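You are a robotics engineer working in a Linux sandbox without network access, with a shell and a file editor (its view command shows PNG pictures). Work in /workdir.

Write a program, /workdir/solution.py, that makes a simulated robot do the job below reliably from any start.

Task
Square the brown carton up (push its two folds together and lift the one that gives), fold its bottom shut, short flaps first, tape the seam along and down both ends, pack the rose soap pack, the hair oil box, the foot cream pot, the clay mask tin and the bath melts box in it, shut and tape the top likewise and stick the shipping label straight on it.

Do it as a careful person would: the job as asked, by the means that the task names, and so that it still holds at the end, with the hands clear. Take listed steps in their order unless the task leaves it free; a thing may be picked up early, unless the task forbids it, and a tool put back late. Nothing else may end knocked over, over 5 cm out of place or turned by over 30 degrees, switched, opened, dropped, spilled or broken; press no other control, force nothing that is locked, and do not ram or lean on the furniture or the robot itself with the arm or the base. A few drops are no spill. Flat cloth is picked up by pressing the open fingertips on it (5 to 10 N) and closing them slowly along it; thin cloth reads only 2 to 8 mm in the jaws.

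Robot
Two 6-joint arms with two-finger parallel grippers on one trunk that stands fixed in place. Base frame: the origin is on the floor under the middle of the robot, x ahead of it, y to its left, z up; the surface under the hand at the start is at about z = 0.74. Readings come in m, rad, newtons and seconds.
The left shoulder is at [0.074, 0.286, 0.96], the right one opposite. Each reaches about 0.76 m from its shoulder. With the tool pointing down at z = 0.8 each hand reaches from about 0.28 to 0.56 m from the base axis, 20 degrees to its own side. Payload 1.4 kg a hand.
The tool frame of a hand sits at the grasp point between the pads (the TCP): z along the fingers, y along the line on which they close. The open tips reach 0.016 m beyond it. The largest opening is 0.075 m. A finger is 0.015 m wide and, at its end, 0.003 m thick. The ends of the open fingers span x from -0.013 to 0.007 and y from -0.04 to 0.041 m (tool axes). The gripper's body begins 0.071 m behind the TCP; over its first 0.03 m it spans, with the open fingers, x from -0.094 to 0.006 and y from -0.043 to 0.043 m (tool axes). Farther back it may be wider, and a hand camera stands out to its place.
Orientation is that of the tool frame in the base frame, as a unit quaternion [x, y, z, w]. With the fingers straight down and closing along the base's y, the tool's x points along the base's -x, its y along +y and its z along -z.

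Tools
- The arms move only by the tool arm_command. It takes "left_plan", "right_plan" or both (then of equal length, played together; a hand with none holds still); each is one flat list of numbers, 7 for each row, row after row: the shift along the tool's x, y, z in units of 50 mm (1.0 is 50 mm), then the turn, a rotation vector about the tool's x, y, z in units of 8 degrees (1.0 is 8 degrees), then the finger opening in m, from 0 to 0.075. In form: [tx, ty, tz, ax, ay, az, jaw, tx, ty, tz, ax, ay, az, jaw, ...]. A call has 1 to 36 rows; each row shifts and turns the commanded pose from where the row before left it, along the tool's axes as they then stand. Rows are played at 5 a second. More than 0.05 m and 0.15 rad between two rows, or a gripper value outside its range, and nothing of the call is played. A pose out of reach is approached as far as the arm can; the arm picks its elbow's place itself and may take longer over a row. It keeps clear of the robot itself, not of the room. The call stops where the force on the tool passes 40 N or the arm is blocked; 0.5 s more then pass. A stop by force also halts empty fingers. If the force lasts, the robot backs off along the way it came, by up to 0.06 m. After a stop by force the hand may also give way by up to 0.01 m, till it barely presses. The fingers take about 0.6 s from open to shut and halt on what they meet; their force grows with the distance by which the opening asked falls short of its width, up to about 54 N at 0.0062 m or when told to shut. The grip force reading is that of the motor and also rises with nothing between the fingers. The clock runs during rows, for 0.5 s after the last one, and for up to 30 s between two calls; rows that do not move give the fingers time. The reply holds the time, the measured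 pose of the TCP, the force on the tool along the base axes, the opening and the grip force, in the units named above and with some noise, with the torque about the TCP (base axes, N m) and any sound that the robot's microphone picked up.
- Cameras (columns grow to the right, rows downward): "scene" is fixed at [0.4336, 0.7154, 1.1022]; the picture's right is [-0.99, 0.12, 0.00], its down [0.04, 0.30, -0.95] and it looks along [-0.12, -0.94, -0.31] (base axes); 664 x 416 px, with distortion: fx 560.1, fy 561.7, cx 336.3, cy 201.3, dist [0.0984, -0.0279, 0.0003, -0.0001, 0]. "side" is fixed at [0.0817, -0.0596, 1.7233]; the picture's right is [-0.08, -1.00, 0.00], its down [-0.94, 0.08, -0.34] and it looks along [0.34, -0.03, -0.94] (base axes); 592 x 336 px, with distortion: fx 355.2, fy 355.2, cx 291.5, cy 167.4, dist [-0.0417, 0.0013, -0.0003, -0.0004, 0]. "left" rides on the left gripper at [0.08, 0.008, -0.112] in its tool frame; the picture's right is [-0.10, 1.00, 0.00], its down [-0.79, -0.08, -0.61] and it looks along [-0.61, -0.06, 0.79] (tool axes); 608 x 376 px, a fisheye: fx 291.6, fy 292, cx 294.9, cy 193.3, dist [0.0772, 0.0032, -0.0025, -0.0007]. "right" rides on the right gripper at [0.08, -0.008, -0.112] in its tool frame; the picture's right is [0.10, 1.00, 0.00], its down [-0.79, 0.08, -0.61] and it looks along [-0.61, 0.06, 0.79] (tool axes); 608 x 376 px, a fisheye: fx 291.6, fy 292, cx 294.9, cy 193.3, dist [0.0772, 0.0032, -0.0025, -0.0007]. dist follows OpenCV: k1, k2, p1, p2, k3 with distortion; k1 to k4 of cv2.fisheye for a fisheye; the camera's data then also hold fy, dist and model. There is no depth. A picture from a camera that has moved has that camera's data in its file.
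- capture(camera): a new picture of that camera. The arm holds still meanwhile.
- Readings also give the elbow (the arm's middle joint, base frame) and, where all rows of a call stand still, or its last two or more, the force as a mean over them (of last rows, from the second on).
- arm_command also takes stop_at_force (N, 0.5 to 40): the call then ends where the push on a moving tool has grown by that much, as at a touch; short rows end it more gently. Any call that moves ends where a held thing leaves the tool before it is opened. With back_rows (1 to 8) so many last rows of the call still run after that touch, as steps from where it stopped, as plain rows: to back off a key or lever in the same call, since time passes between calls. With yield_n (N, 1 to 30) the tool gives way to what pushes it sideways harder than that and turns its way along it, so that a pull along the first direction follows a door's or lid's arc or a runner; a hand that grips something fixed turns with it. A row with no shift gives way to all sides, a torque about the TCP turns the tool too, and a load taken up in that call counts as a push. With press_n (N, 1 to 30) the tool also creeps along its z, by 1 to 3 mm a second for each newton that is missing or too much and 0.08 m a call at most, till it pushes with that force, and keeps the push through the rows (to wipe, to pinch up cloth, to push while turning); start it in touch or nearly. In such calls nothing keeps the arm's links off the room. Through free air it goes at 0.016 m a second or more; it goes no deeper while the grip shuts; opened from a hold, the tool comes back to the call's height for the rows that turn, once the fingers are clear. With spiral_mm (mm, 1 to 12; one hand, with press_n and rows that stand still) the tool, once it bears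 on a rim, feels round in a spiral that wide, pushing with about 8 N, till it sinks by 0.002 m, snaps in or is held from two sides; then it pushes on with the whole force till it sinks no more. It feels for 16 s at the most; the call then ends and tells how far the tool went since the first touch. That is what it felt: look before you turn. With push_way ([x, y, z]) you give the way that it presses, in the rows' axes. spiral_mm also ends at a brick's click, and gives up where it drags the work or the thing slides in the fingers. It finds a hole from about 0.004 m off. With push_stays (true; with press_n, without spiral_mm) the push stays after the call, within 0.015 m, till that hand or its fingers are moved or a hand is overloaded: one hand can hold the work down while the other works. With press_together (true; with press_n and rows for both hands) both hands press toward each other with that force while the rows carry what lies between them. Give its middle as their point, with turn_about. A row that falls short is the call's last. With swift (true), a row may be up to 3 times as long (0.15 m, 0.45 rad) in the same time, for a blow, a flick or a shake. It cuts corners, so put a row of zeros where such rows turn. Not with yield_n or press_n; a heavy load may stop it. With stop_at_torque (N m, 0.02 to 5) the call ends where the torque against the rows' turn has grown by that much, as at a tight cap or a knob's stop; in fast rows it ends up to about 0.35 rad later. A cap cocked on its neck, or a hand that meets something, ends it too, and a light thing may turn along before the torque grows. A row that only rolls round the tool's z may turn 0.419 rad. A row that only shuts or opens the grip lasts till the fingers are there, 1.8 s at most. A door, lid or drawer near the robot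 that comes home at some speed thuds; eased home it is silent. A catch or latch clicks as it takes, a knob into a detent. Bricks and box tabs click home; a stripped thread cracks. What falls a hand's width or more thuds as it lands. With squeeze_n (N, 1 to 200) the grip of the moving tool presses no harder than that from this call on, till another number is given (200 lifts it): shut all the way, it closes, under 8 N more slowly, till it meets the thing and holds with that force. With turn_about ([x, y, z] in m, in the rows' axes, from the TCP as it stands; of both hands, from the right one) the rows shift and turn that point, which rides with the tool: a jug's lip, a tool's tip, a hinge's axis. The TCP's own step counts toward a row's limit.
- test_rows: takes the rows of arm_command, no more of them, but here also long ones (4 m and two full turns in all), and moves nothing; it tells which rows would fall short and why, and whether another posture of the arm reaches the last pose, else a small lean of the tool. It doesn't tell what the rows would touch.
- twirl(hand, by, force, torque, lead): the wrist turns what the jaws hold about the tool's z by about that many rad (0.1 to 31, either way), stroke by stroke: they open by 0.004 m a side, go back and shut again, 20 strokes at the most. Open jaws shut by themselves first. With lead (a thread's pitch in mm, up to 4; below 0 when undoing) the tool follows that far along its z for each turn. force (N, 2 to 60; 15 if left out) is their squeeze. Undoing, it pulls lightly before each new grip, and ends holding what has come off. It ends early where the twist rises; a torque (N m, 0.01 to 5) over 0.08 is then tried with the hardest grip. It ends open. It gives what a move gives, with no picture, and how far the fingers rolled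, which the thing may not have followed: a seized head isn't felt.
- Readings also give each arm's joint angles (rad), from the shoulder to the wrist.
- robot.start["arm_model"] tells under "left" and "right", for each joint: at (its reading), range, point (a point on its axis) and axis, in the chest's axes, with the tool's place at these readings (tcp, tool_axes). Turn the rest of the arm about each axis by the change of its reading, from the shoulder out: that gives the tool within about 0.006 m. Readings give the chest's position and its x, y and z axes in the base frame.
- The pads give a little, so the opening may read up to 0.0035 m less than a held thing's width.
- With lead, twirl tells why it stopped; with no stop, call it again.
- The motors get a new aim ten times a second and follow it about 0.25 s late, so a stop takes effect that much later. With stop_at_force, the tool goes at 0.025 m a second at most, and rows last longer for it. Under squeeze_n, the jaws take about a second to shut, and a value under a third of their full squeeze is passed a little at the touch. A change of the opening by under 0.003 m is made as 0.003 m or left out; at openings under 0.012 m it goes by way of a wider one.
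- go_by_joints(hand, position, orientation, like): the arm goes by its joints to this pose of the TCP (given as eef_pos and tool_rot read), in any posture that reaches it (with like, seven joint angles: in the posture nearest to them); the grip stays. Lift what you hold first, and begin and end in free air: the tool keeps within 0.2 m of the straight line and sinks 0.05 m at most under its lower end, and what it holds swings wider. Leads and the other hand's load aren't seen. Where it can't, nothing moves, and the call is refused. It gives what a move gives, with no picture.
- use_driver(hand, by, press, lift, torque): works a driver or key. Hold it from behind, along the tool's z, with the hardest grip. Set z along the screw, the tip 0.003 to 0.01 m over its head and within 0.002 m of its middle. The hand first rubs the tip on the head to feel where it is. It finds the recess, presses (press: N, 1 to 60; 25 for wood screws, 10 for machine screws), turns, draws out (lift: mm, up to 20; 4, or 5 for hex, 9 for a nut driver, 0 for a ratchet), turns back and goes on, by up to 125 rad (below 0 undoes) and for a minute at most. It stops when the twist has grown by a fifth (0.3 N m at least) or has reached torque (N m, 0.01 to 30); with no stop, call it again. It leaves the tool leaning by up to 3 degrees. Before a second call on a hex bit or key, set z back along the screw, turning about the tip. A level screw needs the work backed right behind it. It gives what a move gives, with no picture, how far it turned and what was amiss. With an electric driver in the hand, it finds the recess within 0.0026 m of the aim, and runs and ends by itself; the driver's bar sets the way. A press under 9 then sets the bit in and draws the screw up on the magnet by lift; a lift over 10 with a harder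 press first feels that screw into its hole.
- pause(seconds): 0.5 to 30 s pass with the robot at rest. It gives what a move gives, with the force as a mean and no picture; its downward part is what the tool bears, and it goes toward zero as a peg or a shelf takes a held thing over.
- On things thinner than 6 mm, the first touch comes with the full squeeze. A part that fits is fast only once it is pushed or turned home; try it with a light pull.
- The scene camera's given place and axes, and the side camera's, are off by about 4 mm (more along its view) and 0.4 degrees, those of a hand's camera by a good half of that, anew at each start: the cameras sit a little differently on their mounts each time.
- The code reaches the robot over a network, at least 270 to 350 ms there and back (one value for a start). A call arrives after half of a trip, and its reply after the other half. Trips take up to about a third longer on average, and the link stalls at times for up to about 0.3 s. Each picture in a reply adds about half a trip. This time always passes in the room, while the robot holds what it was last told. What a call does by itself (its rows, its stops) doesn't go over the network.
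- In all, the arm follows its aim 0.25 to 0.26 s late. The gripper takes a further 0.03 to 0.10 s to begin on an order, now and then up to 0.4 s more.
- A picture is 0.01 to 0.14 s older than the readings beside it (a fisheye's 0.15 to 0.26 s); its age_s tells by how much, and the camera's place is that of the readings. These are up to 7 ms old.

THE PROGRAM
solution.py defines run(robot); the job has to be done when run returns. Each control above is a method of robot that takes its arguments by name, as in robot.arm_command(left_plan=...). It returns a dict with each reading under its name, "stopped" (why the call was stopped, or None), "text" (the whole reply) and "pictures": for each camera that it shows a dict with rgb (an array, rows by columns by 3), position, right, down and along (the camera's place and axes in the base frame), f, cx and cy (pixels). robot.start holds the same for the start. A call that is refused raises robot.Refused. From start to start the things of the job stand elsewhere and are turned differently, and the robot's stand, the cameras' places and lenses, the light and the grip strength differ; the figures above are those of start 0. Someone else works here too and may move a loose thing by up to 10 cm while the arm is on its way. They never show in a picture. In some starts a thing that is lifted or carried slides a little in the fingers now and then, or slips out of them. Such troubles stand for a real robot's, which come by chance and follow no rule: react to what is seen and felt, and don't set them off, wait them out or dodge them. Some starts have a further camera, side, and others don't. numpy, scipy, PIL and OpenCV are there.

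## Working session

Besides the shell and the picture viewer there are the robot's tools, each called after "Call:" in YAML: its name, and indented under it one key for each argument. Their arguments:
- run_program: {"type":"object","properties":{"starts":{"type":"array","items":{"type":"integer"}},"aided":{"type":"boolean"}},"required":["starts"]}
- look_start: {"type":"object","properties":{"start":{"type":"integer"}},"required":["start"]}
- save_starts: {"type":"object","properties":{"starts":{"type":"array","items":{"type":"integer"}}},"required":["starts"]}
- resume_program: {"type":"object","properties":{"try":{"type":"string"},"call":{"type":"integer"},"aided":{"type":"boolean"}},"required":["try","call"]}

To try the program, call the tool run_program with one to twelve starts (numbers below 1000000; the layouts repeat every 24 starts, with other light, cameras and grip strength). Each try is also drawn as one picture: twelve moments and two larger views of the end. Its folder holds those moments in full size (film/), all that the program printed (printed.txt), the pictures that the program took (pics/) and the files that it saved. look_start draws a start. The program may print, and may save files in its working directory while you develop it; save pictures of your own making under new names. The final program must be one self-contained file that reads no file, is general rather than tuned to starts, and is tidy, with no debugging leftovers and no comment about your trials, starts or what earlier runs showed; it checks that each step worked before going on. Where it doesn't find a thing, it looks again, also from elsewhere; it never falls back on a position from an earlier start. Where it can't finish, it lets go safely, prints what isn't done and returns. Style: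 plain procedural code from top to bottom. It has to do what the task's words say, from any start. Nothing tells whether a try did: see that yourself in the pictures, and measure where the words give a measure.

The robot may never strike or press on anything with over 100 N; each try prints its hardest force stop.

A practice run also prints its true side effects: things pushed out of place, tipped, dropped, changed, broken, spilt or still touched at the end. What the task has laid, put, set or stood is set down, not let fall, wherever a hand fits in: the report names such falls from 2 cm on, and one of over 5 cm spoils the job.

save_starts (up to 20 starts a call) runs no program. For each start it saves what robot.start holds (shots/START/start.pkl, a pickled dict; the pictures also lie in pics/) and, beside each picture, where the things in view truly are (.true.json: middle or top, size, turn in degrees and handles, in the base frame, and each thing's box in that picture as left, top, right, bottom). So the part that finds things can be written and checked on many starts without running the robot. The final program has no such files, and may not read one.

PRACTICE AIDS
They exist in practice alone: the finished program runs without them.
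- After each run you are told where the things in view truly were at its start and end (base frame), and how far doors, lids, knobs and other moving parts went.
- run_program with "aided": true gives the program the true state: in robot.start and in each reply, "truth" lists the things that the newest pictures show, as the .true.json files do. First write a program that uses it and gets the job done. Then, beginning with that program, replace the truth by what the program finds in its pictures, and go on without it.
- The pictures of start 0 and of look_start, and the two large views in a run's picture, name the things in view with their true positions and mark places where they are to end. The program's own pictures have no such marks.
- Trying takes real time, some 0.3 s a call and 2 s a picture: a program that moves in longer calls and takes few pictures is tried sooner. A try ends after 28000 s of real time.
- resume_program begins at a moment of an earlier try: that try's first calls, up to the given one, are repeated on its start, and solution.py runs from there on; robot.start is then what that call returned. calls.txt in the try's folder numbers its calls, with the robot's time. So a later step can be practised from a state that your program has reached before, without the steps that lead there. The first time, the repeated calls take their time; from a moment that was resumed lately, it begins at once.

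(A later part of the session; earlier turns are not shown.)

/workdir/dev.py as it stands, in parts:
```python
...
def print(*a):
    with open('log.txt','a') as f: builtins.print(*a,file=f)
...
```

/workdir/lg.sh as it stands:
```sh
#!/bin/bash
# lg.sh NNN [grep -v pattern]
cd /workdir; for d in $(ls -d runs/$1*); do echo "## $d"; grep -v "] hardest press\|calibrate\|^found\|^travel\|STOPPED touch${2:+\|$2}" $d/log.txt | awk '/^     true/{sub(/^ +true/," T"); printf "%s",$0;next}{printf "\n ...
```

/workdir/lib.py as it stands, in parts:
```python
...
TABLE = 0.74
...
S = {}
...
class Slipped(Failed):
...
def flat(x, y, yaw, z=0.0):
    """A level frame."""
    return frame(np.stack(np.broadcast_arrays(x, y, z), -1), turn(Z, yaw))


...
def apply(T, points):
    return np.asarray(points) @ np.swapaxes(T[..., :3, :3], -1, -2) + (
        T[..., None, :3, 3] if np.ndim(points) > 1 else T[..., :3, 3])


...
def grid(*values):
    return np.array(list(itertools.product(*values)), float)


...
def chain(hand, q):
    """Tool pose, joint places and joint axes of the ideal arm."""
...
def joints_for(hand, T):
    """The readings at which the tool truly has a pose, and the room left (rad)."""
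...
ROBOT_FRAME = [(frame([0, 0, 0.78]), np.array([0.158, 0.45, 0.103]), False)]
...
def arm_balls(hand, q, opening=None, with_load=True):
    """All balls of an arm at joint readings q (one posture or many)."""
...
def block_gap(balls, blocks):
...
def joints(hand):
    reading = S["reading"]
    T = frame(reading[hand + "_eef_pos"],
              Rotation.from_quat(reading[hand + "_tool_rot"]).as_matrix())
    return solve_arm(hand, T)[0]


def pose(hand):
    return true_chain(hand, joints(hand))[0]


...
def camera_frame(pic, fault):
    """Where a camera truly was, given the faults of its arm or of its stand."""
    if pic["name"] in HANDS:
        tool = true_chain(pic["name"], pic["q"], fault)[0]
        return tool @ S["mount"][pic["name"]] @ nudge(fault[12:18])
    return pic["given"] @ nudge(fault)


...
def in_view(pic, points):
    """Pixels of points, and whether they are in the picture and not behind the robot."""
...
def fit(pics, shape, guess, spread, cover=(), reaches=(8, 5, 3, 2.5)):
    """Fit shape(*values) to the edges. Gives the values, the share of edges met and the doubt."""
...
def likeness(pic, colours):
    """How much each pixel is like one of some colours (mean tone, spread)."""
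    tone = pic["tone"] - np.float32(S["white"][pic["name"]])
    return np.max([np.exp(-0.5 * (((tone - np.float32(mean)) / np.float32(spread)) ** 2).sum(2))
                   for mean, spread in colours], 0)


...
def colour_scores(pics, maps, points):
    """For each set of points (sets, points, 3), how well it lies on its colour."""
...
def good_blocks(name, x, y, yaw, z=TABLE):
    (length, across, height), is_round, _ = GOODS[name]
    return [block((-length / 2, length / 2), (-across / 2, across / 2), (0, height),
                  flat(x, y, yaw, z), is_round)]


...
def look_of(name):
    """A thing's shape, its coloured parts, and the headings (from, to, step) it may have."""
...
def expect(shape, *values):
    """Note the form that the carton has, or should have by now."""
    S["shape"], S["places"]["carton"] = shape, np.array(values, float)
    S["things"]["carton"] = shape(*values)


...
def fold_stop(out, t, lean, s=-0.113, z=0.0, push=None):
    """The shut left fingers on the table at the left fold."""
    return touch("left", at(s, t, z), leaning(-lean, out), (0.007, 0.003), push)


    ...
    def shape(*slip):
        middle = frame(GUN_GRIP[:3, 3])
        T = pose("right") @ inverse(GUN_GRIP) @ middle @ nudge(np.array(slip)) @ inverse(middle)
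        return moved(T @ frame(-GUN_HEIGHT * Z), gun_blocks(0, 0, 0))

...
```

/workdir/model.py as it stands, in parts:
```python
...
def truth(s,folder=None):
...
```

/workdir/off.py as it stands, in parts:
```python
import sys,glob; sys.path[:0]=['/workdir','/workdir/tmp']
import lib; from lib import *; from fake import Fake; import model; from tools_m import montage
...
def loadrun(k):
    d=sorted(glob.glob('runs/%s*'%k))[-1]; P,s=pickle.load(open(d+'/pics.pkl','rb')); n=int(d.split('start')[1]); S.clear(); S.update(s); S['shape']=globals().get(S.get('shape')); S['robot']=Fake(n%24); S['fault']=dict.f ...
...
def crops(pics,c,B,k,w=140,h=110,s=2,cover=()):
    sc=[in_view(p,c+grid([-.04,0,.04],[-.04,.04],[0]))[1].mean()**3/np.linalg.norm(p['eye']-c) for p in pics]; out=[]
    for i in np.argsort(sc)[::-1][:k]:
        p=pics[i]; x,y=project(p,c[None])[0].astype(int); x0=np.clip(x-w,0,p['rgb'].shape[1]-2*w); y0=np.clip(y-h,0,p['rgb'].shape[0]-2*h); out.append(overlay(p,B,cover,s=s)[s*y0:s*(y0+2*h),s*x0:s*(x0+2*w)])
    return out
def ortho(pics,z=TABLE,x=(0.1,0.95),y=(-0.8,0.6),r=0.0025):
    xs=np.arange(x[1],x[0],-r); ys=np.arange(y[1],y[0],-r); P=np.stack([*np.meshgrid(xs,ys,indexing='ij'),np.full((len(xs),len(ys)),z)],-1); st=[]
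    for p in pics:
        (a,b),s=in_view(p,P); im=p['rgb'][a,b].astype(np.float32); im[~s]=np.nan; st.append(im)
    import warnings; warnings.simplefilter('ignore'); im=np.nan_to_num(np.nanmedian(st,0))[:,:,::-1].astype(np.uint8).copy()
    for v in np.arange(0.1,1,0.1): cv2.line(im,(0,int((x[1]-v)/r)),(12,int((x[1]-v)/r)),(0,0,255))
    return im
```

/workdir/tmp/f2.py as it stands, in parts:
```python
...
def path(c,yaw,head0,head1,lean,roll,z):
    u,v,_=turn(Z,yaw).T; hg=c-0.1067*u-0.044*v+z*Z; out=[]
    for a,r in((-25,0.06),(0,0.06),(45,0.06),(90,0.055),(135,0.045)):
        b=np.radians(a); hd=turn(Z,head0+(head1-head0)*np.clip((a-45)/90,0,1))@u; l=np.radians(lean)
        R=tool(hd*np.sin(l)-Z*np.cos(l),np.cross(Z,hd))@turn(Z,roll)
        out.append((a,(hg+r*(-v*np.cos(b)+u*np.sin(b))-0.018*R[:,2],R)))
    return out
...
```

```bash
cd /workdir; cat > tmp/t8.py <<'E'
import sys; sys.path.insert(0,'/workdir')
from off import *
P,n=loadrun('086_start0')
expect(lying,0.353,-0.178,-64.28,18)
def rep(T,tag):
    q=joints_for('left',T)[0]; B=arm_balls('left',q,0.0); g=block_gap(B[:,None],ROBOT_FRAME); k=np.argsort(g)[:3]
    print(tag,np.round(np.degrees(q)),T[:3,3],[(int(i),len(B),B[i].round(3).tolist(),round(g[i],3)) for i in k])
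rep(fold_stop(15,0.02,30,-0.118,0.006),'go')
rep(fold_stop(15,0.02,30,-0.116,push=-3*Z),'hold')
rep(fold_stop(15,0.02,30,-0.124,0.006),'back')
rep(fold_stop(15,0.02,30,-0.16,0.11),'up')
expect(flat_carton,0.355,-0.184,-65)
rep(fold_stop(15,0.02,34,push=-3*Z),'crack')
E
python3 tmp/t8.py; sed -n '/== 1/,/== crack/p' runs/086_start0/log.txt | cut -c1-170; grep -h "robot's body" runs/08[2-6]*/log.txt | sed 's/.*\] //' | cut -c1-12 | sort | uniq -c; ls runs/086_start0/film
```

```text
go [ 54.  32. 126. -15.  99.  81.] [ 0.32  -0.056  0.762] [(81, 104, [0.198, -0.063, 0.843, 0.022], np.float64(0.018)), (82, 104, [0.094, 0.287, 0.957, 0.047], np.float64(0.027)), (80, 104, [0.208, -0.054, 0.849, 0.011], np.float64(0.039))]
hold [ 54.  34. 126. -15.  99.  80.] [ 0.315 -0.05   0.75 ] [(81, 104, [0.195, -0.059, 0.832, 0.022], np.float64(0.015)), (82, 104, [0.094, 0.287, 0.957, 0.047], np.float64(0.027)), (80, 104, [0.206, -0.051, 0.838, 0.011], np.float64(0.037))]
back [ 54.  31. 127. -16.  99.  80.] [ 0.317 -0.051  0.762] [(81, 104, [0.195, -0.058, 0.843, 0.022], np.float64(0.015)), (82, 104, [0.094, 0.287, 0.957, 0.047], np.float64(0.027)), (80, 104, [0.206, -0.049, 0.849, 0.011], np.float64(0.037))]
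up [ 53.   8. 129.   5.  98.  79.] [ 0.301 -0.019  0.866] [(82, 104, [0.094, 0.287, 0.957, 0.047], np.float64(0.027)), (81, 104, [0.179, -0.026, 0.947, 0.022], np.float64(0.045)), (80, 104, [0.19, -0.017, 0.953, 0.011], np.float64(0.066))]
crack [ 54.  35. 127. -21.  98.  79.] [ 0.319 -0.057  0.748] [(81, 104, [0.196, -0.06, 0.827, 0.022], np.float64(0.016)), (82, 104, [0.094, 0.287, 0.957, 0.047], np.float64(0.027)), (80, 104, [0.207, -0.051, 0.833, 0.011], np.float64(0.038))]
== 1 at call 61 t=172 bring the goods within reach
choose left stop_poses [15.    0.02 34.  ] ease 0.013
choose right lifter_poses [20.    0.02] ease 0.007
travel left 2 corners 22 rows
travel right 2 corners 12 rows
   seen [  0.356  -0.183 -65.405] 0.83 err 1 1 yaw -0.4 sh 2
   [71] STOPPED touch
   13 N gap 4.8
   16 N gap 18.6
   seen [  0.353  -0.178 -64.602  18.365] 0.77 err 0 1 yaw -0.6 sh 17
== crack2 at call 87 t=220 
     68 left hand ou
      2 right hand o
00_0s.png
01_19s.png
02_54s.png
03_81s.png
04_109s.png
05_148s.png
06_188s.png
07_221s.png
08_238s.png
09_246s.png
10_255s.png
11_279s.png
```

View /workdir/runs/086_start0/film.png

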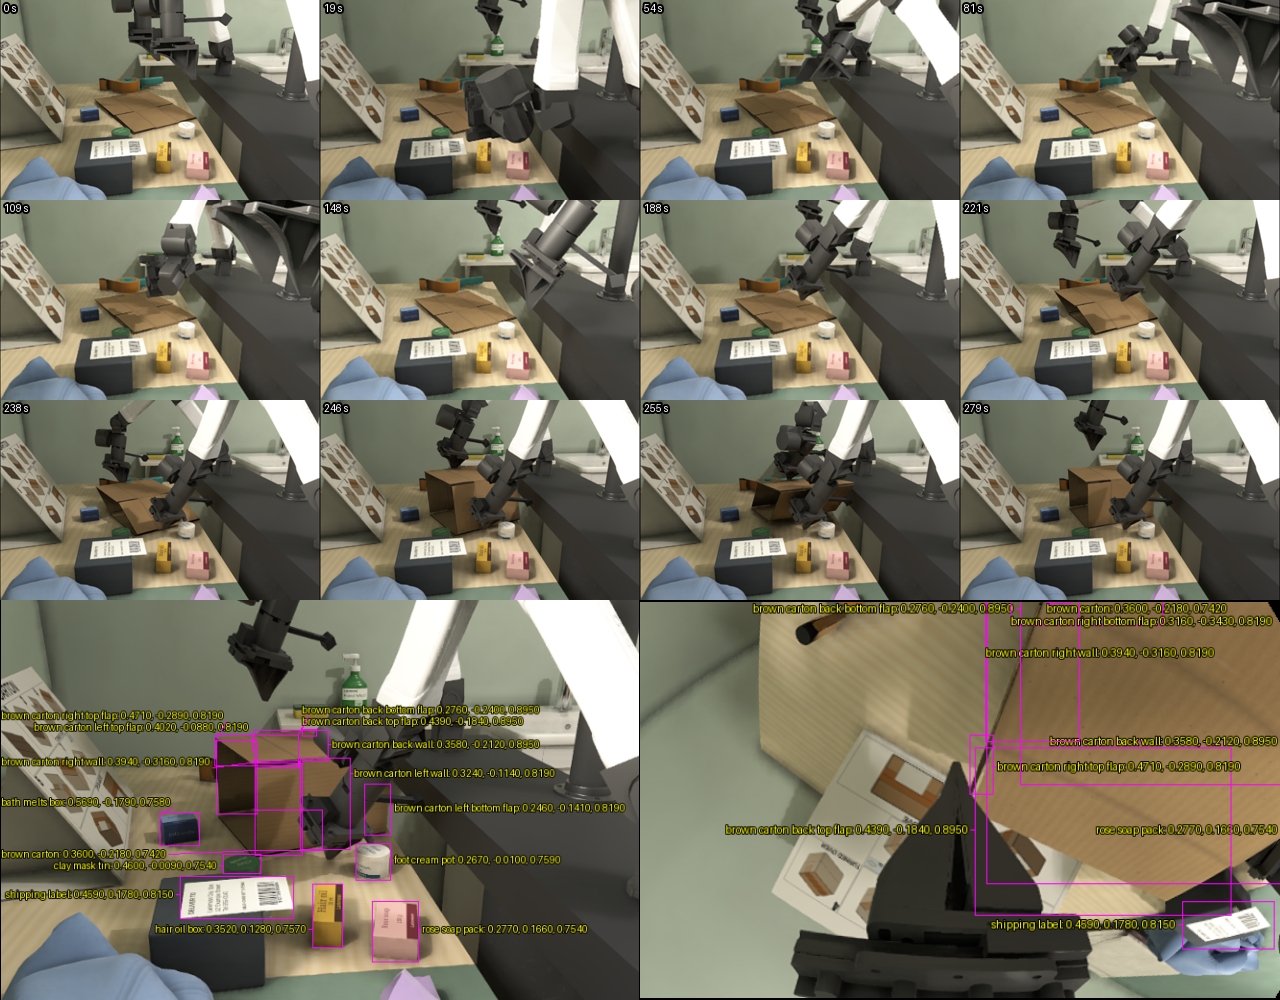

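```bash
cd /workdir; cat >> tmp/t8.py <<'E'
print('nominal')
expect(lying,0.353,-0.178,-64.28,18)
def rep(T,tag):
    q=joints_for('left',T)[0]; N=chain('left',q)[0]; print(tag,apply(N,[0.085,0,-0.119]),apply(T,[0.085,0,-0.119]))
rep(fold_stop(15,0.02,30,-0.118,0.006),'go')
rep(fold_stop(15,0.02,30,-0.116,push=-3*Z),'hold')
rep(fold_stop(15,0.02,30,-0.124,0.006),'back')
expect(flat_carton,0.355,-0.184,-65)
rep(fold_stop(15,0.02,34,push=-3*Z),'crack')
rep(fold_stop(15,0.02,34,-0.118,0.005),'crack back')
print('now',apply(chain('left',joints('left'))[0],[0.085,0,-0.119]),apply(pose('left'),[0.085,0,-0.119]),np.degrees(joints('left')))
print(S['mount']['left'])
E
python3 tmp/t8.py | sed -n '/nominal/,$p'; head -30 body.py; grep -l "robot's body" runs/*/log.txt | tr '\n' ' '; cat src/p7_survey.py
```

```text
nominal
go [ 0.184 -0.075  0.854] [ 0.198 -0.064  0.843]
hold [ 0.181 -0.071  0.843] [ 0.195 -0.059  0.832]
back [ 0.181 -0.069  0.854] [ 0.195 -0.058  0.843]
crack [ 0.183 -0.071  0.839] [ 0.197 -0.06   0.828]
crack back [ 0.185 -0.072  0.85 ] [ 0.198 -0.062  0.838]
now [ 0.184 -0.074  0.847] [ 0.197 -0.063  0.836] [ 54.181  33.63  125.987 -16.769  98.727  80.902]
[[-0.098 -0.792 -0.603  0.079]
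 [ 0.995 -0.07  -0.069  0.009]
 [ 0.013 -0.606  0.795 -0.115]
 [ 0.     0.     0.     1.   ]]
import numpy as np
from kin import *
from scipy.spatial.distance import cdist
def rod(a,b,r,r2=None):
    a,b=np.array(a,float),np.array(b,float); n=int(np.ceil(np.linalg.norm(b-a)/min(r,r2 or r)))+1
    return np.c_[np.linspace(a,b,n),np.linspace(r,r2 or r,n)]
def hand_balls(w):
    B=[]
    for s in(1,-1):
        y=lambda t:s*(w/2+t)
        B+=[rod((0,y(0),0.011),(0,y(0.012),-0.055),0.007,0.014),rod((-0.002,y(0),0.011),(-0.042,y(0.008),-0.04),0.007,0.014),rod((-0.042,y(0.01),-0.045),(-0.08,y(0.014),-0.06),0.014),rod((-0.02,y(0.012),-0.055),(-0.04,y(0.012),-0.055),0.015)]
    for y in(-0.025,0,0.025): B.append(rod((-0.074,y,-0.083),(-0.014,y,-0.083),0.023))
    B+=[rod((-0.044,0,-0.11),(-0.044,0,-0.18),0.038),rod((0.0,0,-0.125),(0.07,0,-0.122),0.011),[[0.085,0,-0.119,0.022]]]
    return np.vstack(B)
def put(B,T): return np.c_[B[:,:3]@T[1].T+T[0],B[:,3]]
def arm_balls(h,T):
    _,_,P,_=fk(h,ik(h,T[0],T[1])[0],True)
    return np.vstack([rod(P[1],P[2],0.05),rod(P[2],P[3],0.045),rod(P[3],P[4],0.045)])
GUN_BALLS=np.vstack([rod((-0.175,0.033,0),(-0.283,0.033,0),0.018),rod((0,0,-0.02),(0,0,0.015),0.013),rod((-0.02,0.015,-0.01),(-0.06,0.03,-0.01),0.022),rod((-0.02,0.015,0.01),(-0.06,0.03,0.01),0.02)]+[[[-0.105+0.034*np.cos(t),0.06+0.034*np.sin(t),u,0.021] for t in np.arange(10)*0.628 for u in(-0.012,0.008)]])
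def gap(a,b): return (cdist(a[:,:3],b[:,:3])-a[:,3:]-b[:,3]).min()
def whole(h,T,w,held=None):
    B=[put(hand_balls(w),T),arm_balls(h,T)]
    if held is not None: B.append(put(held,T))
    return np.vstack(B)
def plates(c,R,ang={}):
    u,v,w=R.T; out={}
    for n,d,e,off,half,hz in(('l',-u,v,0.1067,0.072,0.044),('r',u,v,0.1067,0.072,0.044),('f',-v,u,0.0767,0.105,0.048),('b',v,u,0.0767,0.105,0.048)):
        out[n+'W']=(c+off*d,np.array([e,w,d]),np.array([half+0.003,hz,0.0018]))
        for k,s in(('B',-1),('T',1)):
            a=np.radians(ang.get(n+k,0)); f=s*w*np.cos(a)-d*np.sin(a)
runs/073_start6/log.txt runs/075_start6/log.txt runs/082_start0/log.txt runs/082_start13/log.txt runs/082_start17/log.txt runs/082_start3/log.txt runs/083_start6/log.txt runs/085_start0/log.txt runs/085_start13/log.txt runs/085_start21/log.txt runs/085_start3/log.txt runs/086_start0/log.txt # ------------------------------------------------------- survey and calibration

# Postures (degrees) that look at the table and show up the faults of each joint.
SURVEY = {
    "left": [[8, 30, 129, 73, 19, 45], [0, 26, 158, -77, 16, 68], [15, 44, 123, -71, 28, -98],
             [13, 57, 48, 72, 32, -81], [36, 37, 74, 50, 52, 56], [62, 46, 65, 75, 120, 67],
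             [74, 47, 71, 79, 132, -79], [68, 49, 65, 60, 140, -106],
             [52, -27, 164, -36, 130, -38], [42, -27, 149, -21, 77, 111]],
    "right": [[-8, -28, 138, 64, 95, 54], [-22, -8, 168, -26, 32, 57], [-20, 11, 166, -54, 29, -104],
              [-22, -19, 125, 14, 49, -93], [-17, 54, 44, 79, 86, -75], [-3, 58, 47, 79, 46, 58],
              [54, 40, 97, 68, 151, 39], [71, 37, 102, -5, 168, 108], [68, 31, 114, 77, 145, -96],
              [20, 0, 110, 50, 95, 0]]}


def survey_pictures():
    S["things"] = {"unseen": [block((0.15, 0.9), (-0.8, 0.8), (TABLE, 0.83))],
                   "card": card_blocks(0.53, -0.4, 0) + card_blocks(0.53, 0, 0)}
    for hand in HANDS:
        park(hand)
    pics = [snap(name) for name in fixed_cameras()]
    for hand in HANDS:
        for q in np.radians(SURVEY[hand]):
            travel(hand, true_chain(hand, q)[0], exact=False)
            pics.append(snap(hand))
        park(hand)
    return pics


# An arm's faults: joint offsets, footing, camera mount, sag and play of the joints.
USUAL_FAULT = np.r_[0, 0.25, 0, 0, 0, 0, 0.001, 0, 0, 0, -0.85, 0, 0.001, 0, 0.001, 0, 0, 0,
                    0.037, 0.043, 0.37, 0.7, 0.1, 0.04, 0, 0.11, 0.08, 0.05]
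FAULT_SPREAD = np.r_[0.5, 0.4, 0.4, 3, 2, 2, [0.0012] * 3, 0.1, 0.4, 0.01, 0.0015, 0.0015,
                     0.0025, [0.2] * 3, 0.01, 0.03, 0.07, 0.2, 0.4, [0.06] * 5]
STAND_SPREAD = np.r_[[0.005] * 3, [0.4] * 3]


def matched_features(pics):
    """Pairs of sight lines (picture, picture, line, line) to the same spot of the room."""
    sift = cv2.SIFT_create(contrastThreshold=0.02)
    features = {}
    for k, pic in enumerate(pics):
        if pic["name"] in HANDS:
            grey = cv2.resize(cv2.cvtColor(pic["rgb"], cv2.COLOR_RGB2GRAY), None,
                              fx=1.5, fy=1.5, interpolation=cv2.INTER_CUBIC)
            free = cv2.resize(cv2.erode(pic["free"], np.ones((7, 7))), grey.shape[::-1])
            spots, looks = sift.detectAndCompute(grey, free)
            if len(spots) > 5:
                pixels = (np.array([spot.pt for spot in spots]) + 0.25) / 1.5 - 0.5
                features[k] = sight_lines(pic, pixels), np.sqrt(looks / looks.sum(1)[:, None])
    pairs = []
    for i, j in itertools.combinations(features, 2):
        unlike = 1 - features[i][1] @ features[j][1].T
        best, ranked = unlike.argmin(1), np.sort(unlike, 1)
        good = (ranked[:, 0] < 0.55 * ranked[:, 1]) & (unlike.argmin(0)[best] == range(len(best)))
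        a, b = features[i][0][good], features[j][0][best[good]]
        A, B = pics[i]["T"], pics[j]["T"]
        skew = np.cross(a @ A[:3, :3].T, b @ B[:3, :3].T) @ unit(B[:3, 3] - A[:3, 3])
        pairs += [(i, j, *a[k], *b[k]) for k in np.flatnonzero(np.abs(skew) < 0.15)[:40]]
    return np.array(pairs)


def pair_misses(frames, pairs):
    """By how many pixels the two sight lines of each pair pass each other."""
    A, B = frames[pairs[:, 0].astype(int)], frames[pairs[:, 1].astype(int)]
    a = np.einsum("nij,nj->ni", A[:, :3, :3], pairs[:, 2:5])
    b = np.einsum("nij,nj->ni", B[:, :3, :3], pairs[:, 5:8])
    base = unit(B[:, :3, 3] - A[:, :3, 3])
    norm = np.sqrt(2.001 - (a * base).sum(1) ** 2 - (b * base).sum(1) ** 2)
    return 290 * (np.cross(a, b) * base).sum(1) / norm


def calibrate(pics, pairs, things, reaches):
    """Fit the faults of arms and cameras, and the places of things {name: shape}."""
    cameras = [*HANDS, *fixed_cameras()]
    spreads = [FAULT_SPREAD if name in HANDS else STAND_SPREAD for name in cameras]
    spreads += [[0.02, 0.02, 5]] * len(things)
    cuts = np.cumsum([len(each) for each in spreads])[:-1]
    spread = np.concatenate(spreads)
    v = np.concatenate([S["fault"][name] for name in cameras]
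                       + [S["places"][name] for name in things])
    prior = np.r_[USUAL_FAULT, USUAL_FAULT, 0 * v[56:cuts[len(cameras) - 1] if things else None],
                  v[len(v) - 3 * len(things):]]
    groups = {name: [k for k, pic in enumerate(pics) if pic["name"] == name] for name in cameras}

    def unpack(w):
        values = dict(zip([*cameras, *things], np.split(w, cuts)))
        frames = np.zeros((len(pics), 4, 4))
        for name, group in groups.items():
            every = {key: np.array([pics[k].get(key) for k in group]) for key in ("q", "given")}
            frames[group] = camera_frame(dict(every, name=name), values[name])
        return values, frames, [b for name in things for b in things[name](*values[name])]

    def misses(w):
        _, frames, blocks = unpack(w)
        edges = edge_misses(pics, frames, blocks, found) if found else []
        return np.r_[pair_misses(frames, pairs), edges]

    for reach in reaches:
        found = sightings(pics, unpack(v)[2], (), reach) if things else []
        weights = np.concatenate([np.ones(len(pairs))] + [0.5 * each[-1] for each in found])
        v, left, _ = robust_step(misses, v, prior, spread, weights, 0.3 * reach)
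        values, frames, _ = unpack(v)
        for pic, T in zip(pics, frames):
            pic["T"], pic["eye"] = T, T[:3, 3]
        #D log("calibrate", reach, len(pairs), len(left) - len(pairs), np.median(np.abs(left[:len(pairs)])).round(2), np.median(np.abs(left[len(pairs):])).round(2) if found else "")
    S["fault"].update({name: values[name] for name in cameras})
    S["places"].update({name: values[name] for name in things})
    for pic in pics:
        develop(pic)
    return np.mean(np.abs(left) < 1.5)


def find(name, pics, xs, ys, needed):
    """Find a thing within ranges, if need be with pictures of its likeliest place and of others."""
    for attempt in range(4):
        place, quality = locate(name, pics, xs, ys)
        #D log("found", name, place, "%.2f" % quality, compare_thing(name, place))
        if quality > needed * (1 - 0.15 * attempt):
            return remember(name, place)
        spot = (np.mean(xs), ys[attempt - 1] * 0.5 + np.mean(ys) * 0.5) if attempt % 3 else place[:2]
        pics += other_views(np.r_[spot, TABLE], 0.24)
    raise Failed("the %s is not seen" % name)


def survey():
    """Calibrate arms and cameras on the room, and find all things of the job."""
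    pics = survey_pictures()
    S["things"] = {}
    pairs = matched_features(pics)
    calibrate(pics, pairs, {}, (50, 25, 12, 6, 4))
    balance(pics)
    find("carton", pics, (0.22, 0.65), (-0.42, 0.1), 0.15)
    calibrate(pics, pairs, {"carton": flat_carton}, (16, 10, 6, 4, 3))
    S["lower"] = (0, 0, 0, 0)
    expect(flat_carton, *S["places"]["carton"])
    S["edge"] = edge = table_edge(pics)
    with contextlib.suppress(Failed):
        find("card", pics, (edge + 0.25, edge + 0.6), (-0.5, 0.15), 0.15)
    for hand, spot in (("left", (edge + 0.14, 0.1)), ("left", (edge + 0.26, -0.02)), ("right", (edge + 0.33, -0.2))):
        pics += other_views(np.r_[spot, TABLE], 0.22, [hand])
    find("gun", pics, (edge + 0.2, edge + 0.55), (-0.8, -0.2), 0.4)
    S["room"] = [block((-0.5, 1.2), (-1.2, table_side(pics) - 0.015), (0, 1.05))]
    for name in ("label", *GOODS):
        find(name, pics, (edge, edge + 0.5), (-0.35, 0.45), 0.4)
```

```bash
cd /workdir; W=180 ./lg.sh 085_start20 | head -40; grep "found\|out of reach" runs/085_start21/log.txt | cut -c1-170 | head -40; grep -h "out of reach" runs/08[0-6]*/log.txt | sed 's/.*(row [0-9]*: //; s/; short.*//' | sort | uniq -c; python3 - <<'E'
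import model
for n in (20,21): print({k:(v['centre'][:2],v.get('yaw')) for k,v in model.truth(n).items() if 'flap' not in k and 'wall' not in k})
E
```

```text
## runs/085_start20

choose left viewing [ 0. 0. 35.] ease 0.029
choose left viewing [ 0. 0. 35.] ease 0.029
choose right viewing [ 0. 0. 35.] ease 0.029
== 0 at call 57 t=171 find the things
== 1 at call 57 t=171 bring the goods within reach
choose left stop_poses [15. -0.02 34. ] ease 0.029
choose right lifter_poses [35. 0.02] ease -0.013
 seen [ 0.463 -0.145 -69.88 ] 0.80 err -1 0 yaw 0.1 sh 2
 13 N gap 20.6
 seen [ 0.469 -0.143 -73.582 2.659] 0.82 err -1 0 yaw 0.4 sh 2
choose left stop_poses [15. -0.02 34. ] ease 0.023
choose right lifter_poses [20. 0.02] ease -0.009
TROUBLE [84] a place is out of reach of the right arm T [0.47, -0.143, 0.742] -74.0 tilt 0 sh 2
choose left stop_poses [15. -0.02 34. ] ease 0.023
choose right lifter_poses [20. 0.02] ease -0.009
TROUBLE [88] a place is out of reach of the right arm T [0.47, -0.143, 0.742] -74.0 tilt 0 sh 2
choose left stop_poses [15. -0.02 34. ] ease 0.023
choose right lifter_poses [20. 0.02] ease -0.009
TROUBLE [91] a place is out of reach of the right arm T [0.47, -0.143, 0.742] -74.0 tilt 0 sh 2

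found carton [  0.424  -0.055 -89.86 ] 0.64 
found card [ 0.676 -0.119  0.185] 0.60 
found gun [ 0.605 -0.449 10.724] 0.72 err 146 -23 yaw 0.7
found label [0.539 0.217 0.202] 0.85 err -1 2 yaw 0.2
found rose soap pack [ 0.281  0.246 90.493] 0.55 err -1 2 yaw 1.5
found hair oil box [ 0.371  0.326 -0.692] 0.22 err 0 3 yaw -2.7
   [58] left hand out of reach, approached as far as the arm can: row 5 (row 5: the arm would meet the robot's body; short by 0.012 m and 0.035 rad)
   [60] left hand out of reach, approached as far as the arm can: row 1 (row 1: the arm would meet the robot's body; short by 0.011 m and 0.035 rad)
   [62] left hand out of reach, approached as far as the arm can: row 2 (row 2: the arm would meet the robot's body; short by 0.018 m and 0.035 rad)
found hair oil box [0.372 0.324 1.475] 0.21 err 1 1 yaw -0.5
found hair oil box [0.371 0.324 1.273] 0.21 err 0 1 yaw -0.7
found hair oil box [0.371 0.324 0.92 ] 0.21 err 0 1 yaw -1.1
   [80] left hand out of reach, approached as far as the arm can: row 5 (row 5: the arm would meet the robot's body; short by 0.012 m and 0.035 rad)
   [82] left hand out of reach, approached as far as the arm can: row 1 (row 1: the arm would meet the robot's body; short by 0.01 m and 0.017 rad)
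   [84] left hand out of reach, approached as far as the arm can: row 2 (row 2: the arm would meet the robot's body; short by 0.018 m and 0.035 rad)
found carton [  0.424  -0.056 -90.094] 0.67 
found card [ 0.674 -0.119 -0.014] 0.58 
found gun [ 0.605 -0.449 10.817] 0.70 err 146 -23 yaw 0.8
found label [0.539 0.215 0.104] 0.81 err -1 0 yaw 0.1
found rose soap pack [ 0.281  0.246 89.757] 0.60 err -1 2 yaw 0.8
found hair oil box [ 0.369  0.322 -6.311] 0.18 err -2 -1 yaw -8.3
   [146] left hand out of reach, approached as far as the arm can: row 5 (row 5: the arm would meet the robot's body; short by 0.009 m and 0.035 rad)
   [148] left hand out of reach, approached as far as the arm can: row 1 (row 1: the arm would meet the robot's body; short by 0.011 m and 0.017 rad)
   [150] left hand out of reach, approached as far as the arm can: row 2 (row 2: the arm would meet the robot's body; short by 0.018 m and 0.035 rad)
found hair oil box [0.37  0.323 1.402] 0.20 err -1 0 yaw -0.6
found hair oil box [0.371 0.323 0.855] 0.21 err 0 0 yaw -1.1
found hair oil box [0.37  0.322 2.251] 0.18 err -1 -1 yaw 0.3
   [168] left hand out of reach, approached as far as the arm can: row 5 (row 5: the arm would meet the robot's body; short by 0.011 m and 0.035 rad)
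   [170] left hand out of reach, approached as far as the arm can: row 1 (row 1: the arm would meet the robot's body; short by 0.011 m and 0.017 rad)
   [172] left hand out of reach, approached as far as the arm can: row 1 (row 1: the arm would meet the robot's body; short by 0.01 m and 0.017 rad)
found carton [  0.425  -0.056 -90.031] 0.68 
found card [ 0.674 -0.119 -0.039] 0.57 
found gun [ 0.606 -0.449 10.541] 0.70 err 147 -23 yaw 0.5
found label [0.539 0.216 0.269] 0.84 err -1 1 yaw 0.3
found rose soap pack [ 0.281  0.245 90.296] 0.46 err -1 1 yaw 1.3
found hair oil box [0.37  0.324 0.937] 0.20 err -1 1 yaw -1.1
   [234] left hand out of reach, approached as far as the arm can: row 5 (row 5: the arm would meet the robot's body; short by 0.009 m and 0.017 rad)
   [236] left hand out of reach, approached as far as the arm can: row 1 (row 1: the arm would meet the robot's body; short by 0.01 m and 0.017 rad)
   [238] left hand out of reach, approached as far as the arm can: row 1 (row 1: the arm would meet the robot's body; short by 0.009 m and 0.017 rad)
found hair oil box [0.371 0.322 3.164] 0.21 err 0 -1 yaw 1.2
      1 TROUBLE [73] a place is out of reach of the right arm
      1 TROUBLE [84] a place is out of reach of the right arm
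      1 TROUBLE [88] a place is out of reach of the right arm
      1 TROUBLE [91] a place is out of reach of the right arm
      1 the arm can't take that pose from this posture
      6 the arm would meet the other arm
     70 the arm would meet the robot's bodyTraceback (most recent call last):
  File "<stdin>", line 2, in <module>
KeyError: 'centre'
```

```bash
cd /workdir; cat src/p4_vision.py src/p5_fit.py | grep -v '^$' | head -260
```

```text
# ------------------------------------------------------------------ pictures
def given_frame(shot):
    R = np.array([shot["right"], shot["down"], shot["along"]], float).T
    return frame(shot["position"], Rotation.from_matrix(R).as_matrix())
def camera_frame(pic, fault):
    """Where a camera truly was, given the faults of its arm or of its stand."""
    if pic["name"] in HANDS:
        tool = true_chain(pic["name"], pic["q"], fault)[0]
        return tool @ S["mount"][pic["name"]] @ nudge(fault[12:18])
    return pic["given"] @ nudge(fault)
def project(pic, points, T=None):
    T = pic["T"] if T is None else T
    seen = (points - T[:3, 3]) @ T[:3, :3]
    k = pic["dist"]
    if pic["model"] == "fisheye":
        r = np.hypot(seen[..., 0], seen[..., 1]) + 1e-12
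        t = np.arctan2(r, seen[..., 2])
        scale = t * np.polyval([*k[::-1], 1], np.minimum(t * t, 2.5)) / r
        x, y = seen[..., 0] * scale, seen[..., 1] * scale
    else:
        depth = np.maximum(seen[..., 2], 1e-3)
        a, b = seen[..., 0] / depth, seen[..., 1] / depth
        r2 = np.minimum(a * a + b * b, 1.5)
        scale = np.polyval([k[4], k[1], k[0], 1], r2)
        x = a * scale + 2 * k[2] * a * b + k[3] * (r2 + 2 * a * a)
        y = b * scale + 2 * k[3] * a * b + k[2] * (r2 + 2 * b * b)
    return np.stack([pic["f"] * x + pic["cx"], pic["fy"] * y + pic["cy"]], -1)
def sight_lines(pic, pixels):
    """Directions through pixels, in the camera's axes."""
    K = np.array([[pic["f"], 0, pic["cx"]], [0, pic["fy"], pic["cy"]], [0, 0, 1]])
    lens = cv2.fisheye if pic["model"] == "fisheye" else cv2
    plain = lens.undistortPoints(np.reshape(pixels, (-1, 1, 2)).astype(float), K, pic["dist"])
    return unit(np.c_[plain[:, 0], np.ones(len(plain))])
def develop(pic):
    """Place the camera by the present calibration, and blot out the robot."""
    name = pic["name"]
    pic["T"] = camera_frame(pic, S["fault"][name])
    pic["eye"] = pic["T"][:3, 3]
    pic["free"] = np.ones(pic["rgb"].shape[:2], np.uint8)
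    for hand, (q, opening) in pic["arms"].items():
        balls = arm_balls(hand, q, opening, with_load=False)
        balls = balls if pic["held"][hand] is None else np.vstack(
            [balls, put(true_chain(hand, q)[0], pic["held"][hand])])
        balls[:, 3] += 0.002 if hand == name else 0.007
        rays = balls[:, :3] - pic["eye"]
        balls = balls[unit(rays) @ pic["T"][:3, 2] > 0.2]
        rays = balls[:, :3] - pic["eye"]
        across = unit(np.cross(rays, pic["T"][:3, 1]))
        rim = sum(wave(np.arange(0, 360, 30))[:, None] * side[:, None]
                  for wave, side in ((cos, across), (sin, unit(np.cross(rays, across)))))
        outlines = project(pic, balls[:, None, :3] + 1.05 * balls[:, None, 3:] * rim)
        for outline in outlines[np.linalg.norm(rays, axis=1) > 1.5 * balls[:, 3]]:
            cv2.fillConvexPoly(pic["free"], outline.clip(-9999, 9999).astype(np.int32), 0)
    logs = np.log(cv2.GaussianBlur(pic["rgb"].astype(np.float32), (0, 0), 0.7) + 8)
    pic["tone"] = logs @ np.float32([[1 / 3, 1, 0], [1 / 3, -1, 1], [1 / 3, 0, -1]])
    return pic
def snap(name):
    """A new picture. Its tone holds brightness, redness and yellowness as logarithms."""
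    shot = S["robot"].capture(camera=name)["pictures"][name]
    pic = {key: shot[key] for key in ("rgb", "f", "cx", "cy")}
    pic.update(name=name, given=given_frame(shot), fy=shot.get("fy", shot["f"]),
               model=shot.get("model"), dist=np.array(shot.get("dist", np.zeros(5)), float),
               arms={hand: (joints(hand), width(hand)) for hand in HANDS},
               held=dict(S["held"]))
    if name in HANDS:
        pic["q"] = solve_arm(name, pic["given"] @ inverse(S["mount"][name]))[0]
    #D keep_pic(pic)
    return develop(pic)
def fixed_cameras():
    return [name for name in S["fault"] if name not in HANDS]
# ------------------------------------------------- fitting shapes to pictures
def prism(corners):
    """Face normals, edges and the two faces at each edge of a unit prism."""
    n = len(corners)
    ring = np.c_[corners, np.zeros(n)]
    middles = (ring + np.roll(ring, -1, 0)) / 2
    normals = np.vstack([middles / (middles ** 2).sum(1)[:, None], Z, -Z])
    edges, faces = [], []
    for k in range(n):
        a, b = ring[k], ring[(k + 1) % n]
        edges += [(a + Z, b + Z), (a - Z, b - Z), (a - Z, a + Z)]
        faces += [(k, n), (k, n + 1), (k, (k - 1) % n)]
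    return normals, np.array(edges), np.array(faces)
PRISMS = {False: prism(np.array([[1, 1], [-1, 1], [-1, -1], [1, -1]])),
          True: prism(1.005 * np.c_[cos(np.arange(20) * 18), sin(np.arange(20) * 18)])}
def crosses(eye, ends, shape):
    """Which of the lines from the eye to the ends pass through a block."""
    T, half, is_round = shape
    normals = PRISMS[is_round][0] / np.maximum(half - 0.0005, 0.0002) @ T[:3, :3].T
    rate = (ends - eye) @ normals.T + 1e-12
    t = (1 - normals @ (eye - T[:3, 3])) / rate
    enter, leave = np.where(rate < 0, t, 0).max(1), np.where(rate > 0, t, 1).min(1)
    return enter < leave
def in_view(pic, points):
    """Pixels of points, and whether they are in the picture and not behind the robot."""
    pixels = project(pic, points)
    column, row = np.moveaxis(np.round(pixels).astype(int), -1, 0)
    rows, columns = pic["free"].shape
    inside = (column > 2) & (column < columns - 3) & (row > 2) & (row < rows - 3)
    inside &= unit(points - pic["eye"]) @ pic["T"][:3, 2] > (0.4 if pic["name"] in HANDS else 0.7)
    column, row = column * inside, row * inside
    return (row, column), inside & (pic["free"][row, column] > 0)
def edge_marks(pic, blocks, cover):
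    """Marks along the edges that should show: their block, place on it and direction."""
    marks = []
    for k, (T, half, is_round) in enumerate(blocks):
        normals, edges, faces = PRISMS[is_round]
        eye = apply(inverse(T), pic["eye"])
        facing = (normals @ (eye / half) > 1)[faces].sum(1)
        sharp = (half.min() > 0.005) & ~(is_round & (faces[:, 1] < len(normals) - 2))
        spacing = max(0.007, 9 * np.linalg.norm(eye) / pic["f"])
        for a, b in edges[(facing == 1) | (facing == 2) & sharp] * half:
            length = np.linalg.norm(b - a)
            n = int(length / spacing + 0.5) or int(is_round and length > 0.003)
            marks += [[k, *(a + (b - a) * (i + 0.5) / n), *(b - a) / length] for i in range(n)]
    marks = np.array(marks).reshape(-1, 7)
    points = mark_points(blocks, marks)
    rays = unit(points - pic["eye"])
    keep = in_view(pic, points)[1]
    for k, shape in enumerate(blocks):
        keep &= (marks[:, 0] == k) | ~crosses(pic["eye"], points + 0.02 * rays, shape)
    for shape in cover:
        keep &= ~crosses(pic["eye"], points - 0.002 * rays, shape)
    return marks[keep]
def mark_points(blocks, marks, along=0.0):
    T = np.array([shape[0] for shape in blocks])[marks[:, 0].astype(int)]
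    return np.einsum("nij,nj->ni", T[:, :3, :3], marks[:, 1:4] + along * marks[:, 4:]) + T[:, :3, 3]
def find_edges(pic, blocks, marks, reach):
    """For each mark the best edge within reach pixels: its pixel, normal and weight."""
    at = project(pic, mark_points(blocks, marks))
    along = unit(project(pic, mark_points(blocks, marks, 0.001)) - at)
    normal = along[:, ::-1] * [1, -1]
    offsets = np.arange(-reach - 1.5, reach + 1.6, 0.5)
    spots = (at[:, None, None] + offsets[:, None, None] * normal[:, None, None]
             + np.arange(-2, 3)[:, None] * along[:, None, None])
    maps = np.float32(spots.reshape(len(at), -1, 2))
    tone = cv2.remap(pic["tone"], maps, None, cv2.INTER_LINEAR).reshape(len(at), -1, 5, 3).mean(2)
    free = cv2.remap(pic["free"], maps, None, cv2.INTER_NEAREST).reshape(len(at), -1, 5).min(2)
    change = np.linalg.norm((tone[:, 4:] - tone[:, :-4]) * [0.5, 2.2, 1.3], axis=2)
    change *= free[:, 4:] * free[:, :-4]
    before, here, after = change[:, :-2], change[:, 1:-1], change[:, 2:]
    offsets = offsets[3:-3]
    score = (np.minimum(here, 0.3) ** 0.7 * (here >= before) * (here > after)
             * np.exp(-0.85 * (offsets / reach) ** 2))
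    best = np.arange(len(at)), score.argmax(1)
    fine = 0.25 * (after - before)[best] / np.maximum((2 * here - after - before)[best], 1e-6)
    weight = np.clip((here[best] - 0.03) / 0.08, 0, 1) * (score[best] > 0)
    return at + normal * (offsets[best[1]] + np.clip(fine, -1, 1))[:, None], normal, weight
def robust_step(misses, v, prior, spread, weights, scale):
    """One Gauss-Newton step that pays little heed to misses well over scale."""
    now = misses(v)
    slopes = np.array([(misses(v + d) - now) * 1000 for d in np.diag(spread) / 1000]).T
    step = np.zeros(len(v))
    for _ in range(6):
        w = weights / (1 + ((now + slopes @ step) / scale) ** 2) / (2.5 * scale) ** 2
        normal = slopes.T @ (slopes * w[:, None]) + np.eye(len(v))
        step = -np.linalg.solve(normal, slopes.T @ (now * w) + (v - prior) / spread)
    return v + step * spread, now + slopes @ step, spread * np.diag(np.linalg.inv(normal)) ** 0.5
def sightings(pics, blocks, cover, reach):
    """The edges near a shape's own. In close views, millimetres stand in for pixels."""
    found = []
    for k, pic in enumerate(pics):
        marks = edge_marks(pic, blocks, cover)
        if len(marks):
            away = np.median(np.linalg.norm(mark_points(blocks, marks) - pic["eye"], axis=1))
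            zoom = np.clip(pic["f"] / away / 1000, 1, 2.5)
            pixels, normals, weights = find_edges(pic, blocks, marks, reach * zoom)
            found.append((k, marks, pixels, normals / zoom, weights))
    return found
def edge_misses(pics, frames, blocks, found):
    return np.concatenate([
        ((project(pics[k], mark_points(blocks, marks), frames[k]) - pixels) * normals).sum(1)
        for k, marks, pixels, normals, _ in found])
def fit(pics, shape, guess, spread, cover=(), reaches=(8, 5, 3, 2.5)):
    """Fit shape(*values) to the edges. Gives the values, the share of edges met and the doubt."""
    v, spread = np.array(guess, float), np.array(spread, float)
    frames = [pic["T"] for pic in pics]
    for reach in reaches:
        found = sightings(pics, shape(*v), cover, reach)
        if not found:
            return v, 0.0, spread
        weights = np.concatenate([each[-1] for each in found])
        v, left, doubt = robust_step(lambda w: edge_misses(pics, frames, shape(*w), found),
                                     v, np.array(guess), spread, weights, 0.3 * reach)
    return v, (weights * (np.abs(left) < 1.4)).sum() / (len(weights) + 10), doubt
def balance(pics):
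    """Take each camera's white from the bare table, which is less red than the carton on it."""
    spots = grid(np.arange(0.3, 0.64, 0.01), np.arange(-0.6, 0.15, 0.01), [TABLE])
    for name in {pic["name"] for pic in pics}:
        tones = np.vstack([pic["tone"][row[seen], column[seen]] for pic in pics
                           for (row, column), seen in [in_view(pic, spots)] if pic["name"] == name])
        reds = np.arange(-0.3, 0.5, 0.005)[:, None]
        wood, carton = (np.abs(tones[:, 1] - reds - more) < 0.025 for more in (0, 0.115))
        tones = tones[wood[np.argmax(wood.sum(1) * carton.sum(1))]]
        S["white"][name] = np.median(tones[tones[:, 0] > np.percentile(tones[:, 0], 40)], 0)
def likeness(pic, colours):
    """How much each pixel is like one of some colours (mean tone, spread)."""
    tone = pic["tone"] - np.float32(S["white"][pic["name"]])
    return np.max([np.exp(-0.5 * (((tone - np.float32(mean)) / np.float32(spread)) ** 2).sum(2))
                   for mean, spread in colours], 0)
def filling(blocks, n=4):
    """Points that fill some blocks."""
    points = []
    for T, half, is_round in blocks:
        cube = grid(*[np.linspace(-0.85, 0.85, n) if size > 0.006 else [0] for size in half])
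        if is_round:
            cube = cube[np.hypot(cube[:, 0], cube[:, 1]) < 0.95]
        points.append(apply(T, cube * half))
    return np.vstack(points)
def colour_scores(pics, maps, points):
    """For each set of points (sets, points, 3), how well it lies on its colour."""
    total, count = 0.0, 0.15 * points.shape[1]
    for pic, like in zip(pics, maps):
        pixels, seen = in_view(pic, points)
        total, count = total + (like[pixels] * seen).sum(1), count + seen.sum(1)
    return total / count
def search(pics, parts, places, steps, count=1):
    """The level places (x, y, yaw) at which parts (points, colours, weight) show best."""
    maps = [[likeness(pic, colours) for pic in pics] for _, colours, _ in parts]
    def scores_of(some):
        frames = flat(*some.T)
        return np.prod([(colour_scores(pics, like, apply(frames, points)) + 0.01) ** weight
                        for (points, _, weight), like in zip(parts, maps)], 0)
    places = np.array(places, float)
    scores, found = scores_of(places), []
    while len(found) < count and scores.max() > -1:
        best = places[scores.argmax()]
        scores[np.linalg.norm((places - best) * [1, 1, 0.001], axis=1) < 0.07] = -1
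        for part in (0.5, 0.25, 0.125):
            near = best + part * grid(*[(-d, 0, d) if d else (0,) for d in steps])
            values = scores_of(near)
            best = near[values.argmax()]
        found.append((best, values.max()))
    return found
```

```bash
cd /workdir; cat > tmp/t9.py <<'E'
import sys; sys.path.insert(0,'/workdir')
from off import *
P,n=loadrun('085_start21'); P=[p for p in P if p['n']<=78]
for p in P: p['T']=camera_frame(p,S['fault'][p['name']]); p['eye']=p['T'][:3,3]
B=good_blocks('hair oil box',0.371,0.323,1)
a=crops(P,np.array([0.371,0.323,0.76]),B,4,90,70,2)
P,n=loadrun('085_start20'); P=[p for p in P if p['n']<=57]
for p in P: p['T']=camera_frame(p,S['fault'][p['name']]); p['eye']=p['T'][:3,3]
o=ortho(P,x=(0.15,0.85),y=(-0.7,0.3),r=0.002)
im=np.zeros((560,720+o.shape[1],3),np.uint8); im[:o.shape[0],720:]=o
for k,c in enumerate(a): im[280*(k//2):280*(k//2)+280,360*(k%2):360*(k%2)+360]=c
cv2.imwrite('tmp/a.png',im); print(S['places'])
E
python3 tmp/t9.py
```

```text
{'carton': array([  0.469,  -0.143, -73.582]), 'card': array([  0.706,  -0.096, -12.441]), 'gun': array([ 0.634, -0.525,  0.724]), 'label': array([0.568, 0.207, 2.626]), 'rose soap pack': array([  0.45 ,   0.07 , 115.689]), 'hair oil box': array([ 0.437,  0.173, 12.639]), 'foot cream pot': array([ 0.332,  0.15 , -0.   ]), 'clay mask tin': array([ 0.41 ,  0.254, -0.   ]), 'bath melts box': array([ 0.601,  0.049, 70.246])}
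```

View /workdir/tmp/a.png

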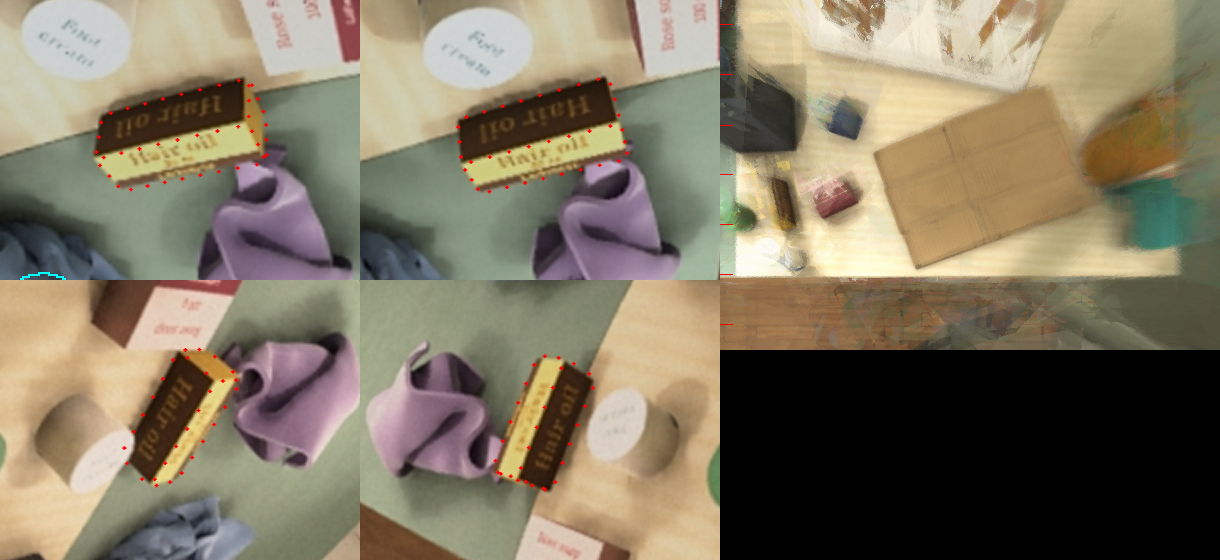

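```bash
cd /workdir; cat > tmp/t9.py <<'E'
import sys; sys.path.insert(0,'/workdir')
from off import *
P,n=loadrun('085_start21'); P=[p for p in P if p['n']<=78]
def tones(pts):
    out=[]
    for p in P:
        px,seen=in_view(p,pts)
        if seen.mean()>0.8 and np.linalg.norm(p['eye']-pts[0])<0.6: out.append(np.median((p['tone']-S['white'][p['name']])[px][seen],0))
    return np.array(out).round(2)
print('mat',tones(grid([0.44,0.46],[0.345,0.355],[TABLE])))
name='hair oil box'; shape,parts,_=look_of(name); F=flat(0.371,0.323,1)[None]
for pts,col,w in parts: print(colour_scores(P,[likeness(p,col) for p in P],apply(F,pts)))
print(fit(P,shape,[0.371,0.323,1],(0.015,0.015,30),(),(12,8,5,3,2.5))[:2])
print('top',tones(apply(F[0],grid([-0.03,0,0.03],[-0.008,0.008],[TABLE+0.034]))))
print('side',tones(apply(F[0],grid([-0.03,0,0.03],[-0.017],[TABLE+0.01,TABLE+0.025]))))
E
python3 tmp/t9.py; ls -d runs/04[0-9]* runs/05[0-9]* | wc -l; ls -d runs/045* | wc -l; grep -h "^found" runs/08[256]*/log.txt | awk '{n=$2; for(i=1;i<=NF;i++) if($i ~ /\]$/){q=$(i+1)}; print n,q}' | sort | awk '{a[$1]=a[$1]" "$2} END{for(k in a) print k,a[k]}'
```

```text
mat [[-0.12 -0.18 -0.11]
 [-0.17 -0.21 -0.1 ]
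 [-0.09 -0.21 -0.1 ]
 [-0.06 -0.13 -0.09]
 [-0.01 -0.15  0.01]
 [-0.   -0.2  -0.12]
 [-0.19 -0.21 -0.1 ]]
[0.069]
[0.113]
(array([0.371, 0.322, 2.599]), np.float64(0.6825855788428432))
top [[ 0.07 -0.04  0.15]
 [-0.   -0.04  0.22]
 [ 0.12 -0.05  0.21]
 [-0.2   0.05  0.14]
 [-0.25  0.05  0.19]]
side [[-1.24  0.23  0.19]
 [-1.31  0.23  0.21]
 [-1.21  0.21  0.23]
 [-1.27  0.25  0.25]
 [-1.21  0.22  0.21]]
28
6
rose  0.46 0.55 0.58 0.60 0.65 0.71 0.71 0.77 0.78 0.78 0.79 0.79 0.79 0.80 0.80 0.80 0.81 0.82 0.84 0.84 0.85
hair  0.18 0.18 0.20 0.20 0.21 0.21 0.21 0.21 0.21 0.21 0.21 0.22 0.35 0.39 0.56 0.57 0.59 0.64 0.68 0.70 0.71 0.72 0.73 0.75 0.80 0.81 0.82 0.84 0.84 0.86 0.86
gun  0.46 0.63 0.63 0.63 0.64 0.65 0.66 0.66 0.67 0.68 0.68 0.68 0.69 0.70 0.70 0.70 0.70 0.71 0.71 0.72 0.73
clay  0.53 0.53 0.53 0.55 0.57 0.57 0.57 0.58 0.59 0.60 0.60 0.63 0.64 0.64 0.65 0.65 0.71 0.73
foot  0.32 0.32 0.48 0.62 0.69 0.72 0.72 0.72 0.73 0.74 0.75 0.75 0.75 0.75 0.77 0.78 0.79 0.81 0.81 0.81
card  0.54 0.57 0.57 0.58 0.60 0.60 0.61 0.61 0.62 0.63 0.64 0.64 0.64 0.65 0.67 0.68 0.69 0.70 0.71 0.72 0.72
bath  0.63 0.65 0.65 0.66 0.67 0.69 0.70 0.70 0.70 0.70 0.71 0.72 0.73 0.73 0.73 0.74 0.74 0.75
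carton  0.60 0.60 0.60 0.60 0.61 0.61 0.62 0.64 0.65 0.67 0.67 0.68 0.69 0.69 0.71 0.72 0.72 0.73 0.73 0.76 0.76
label  0.75 0.75 0.76 0.77 0.79 0.80 0.81 0.81 0.81 0.81 0.82 0.82 0.82 0.82 0.83 0.83 0.83 0.84 0.84 0.84 0.85
```

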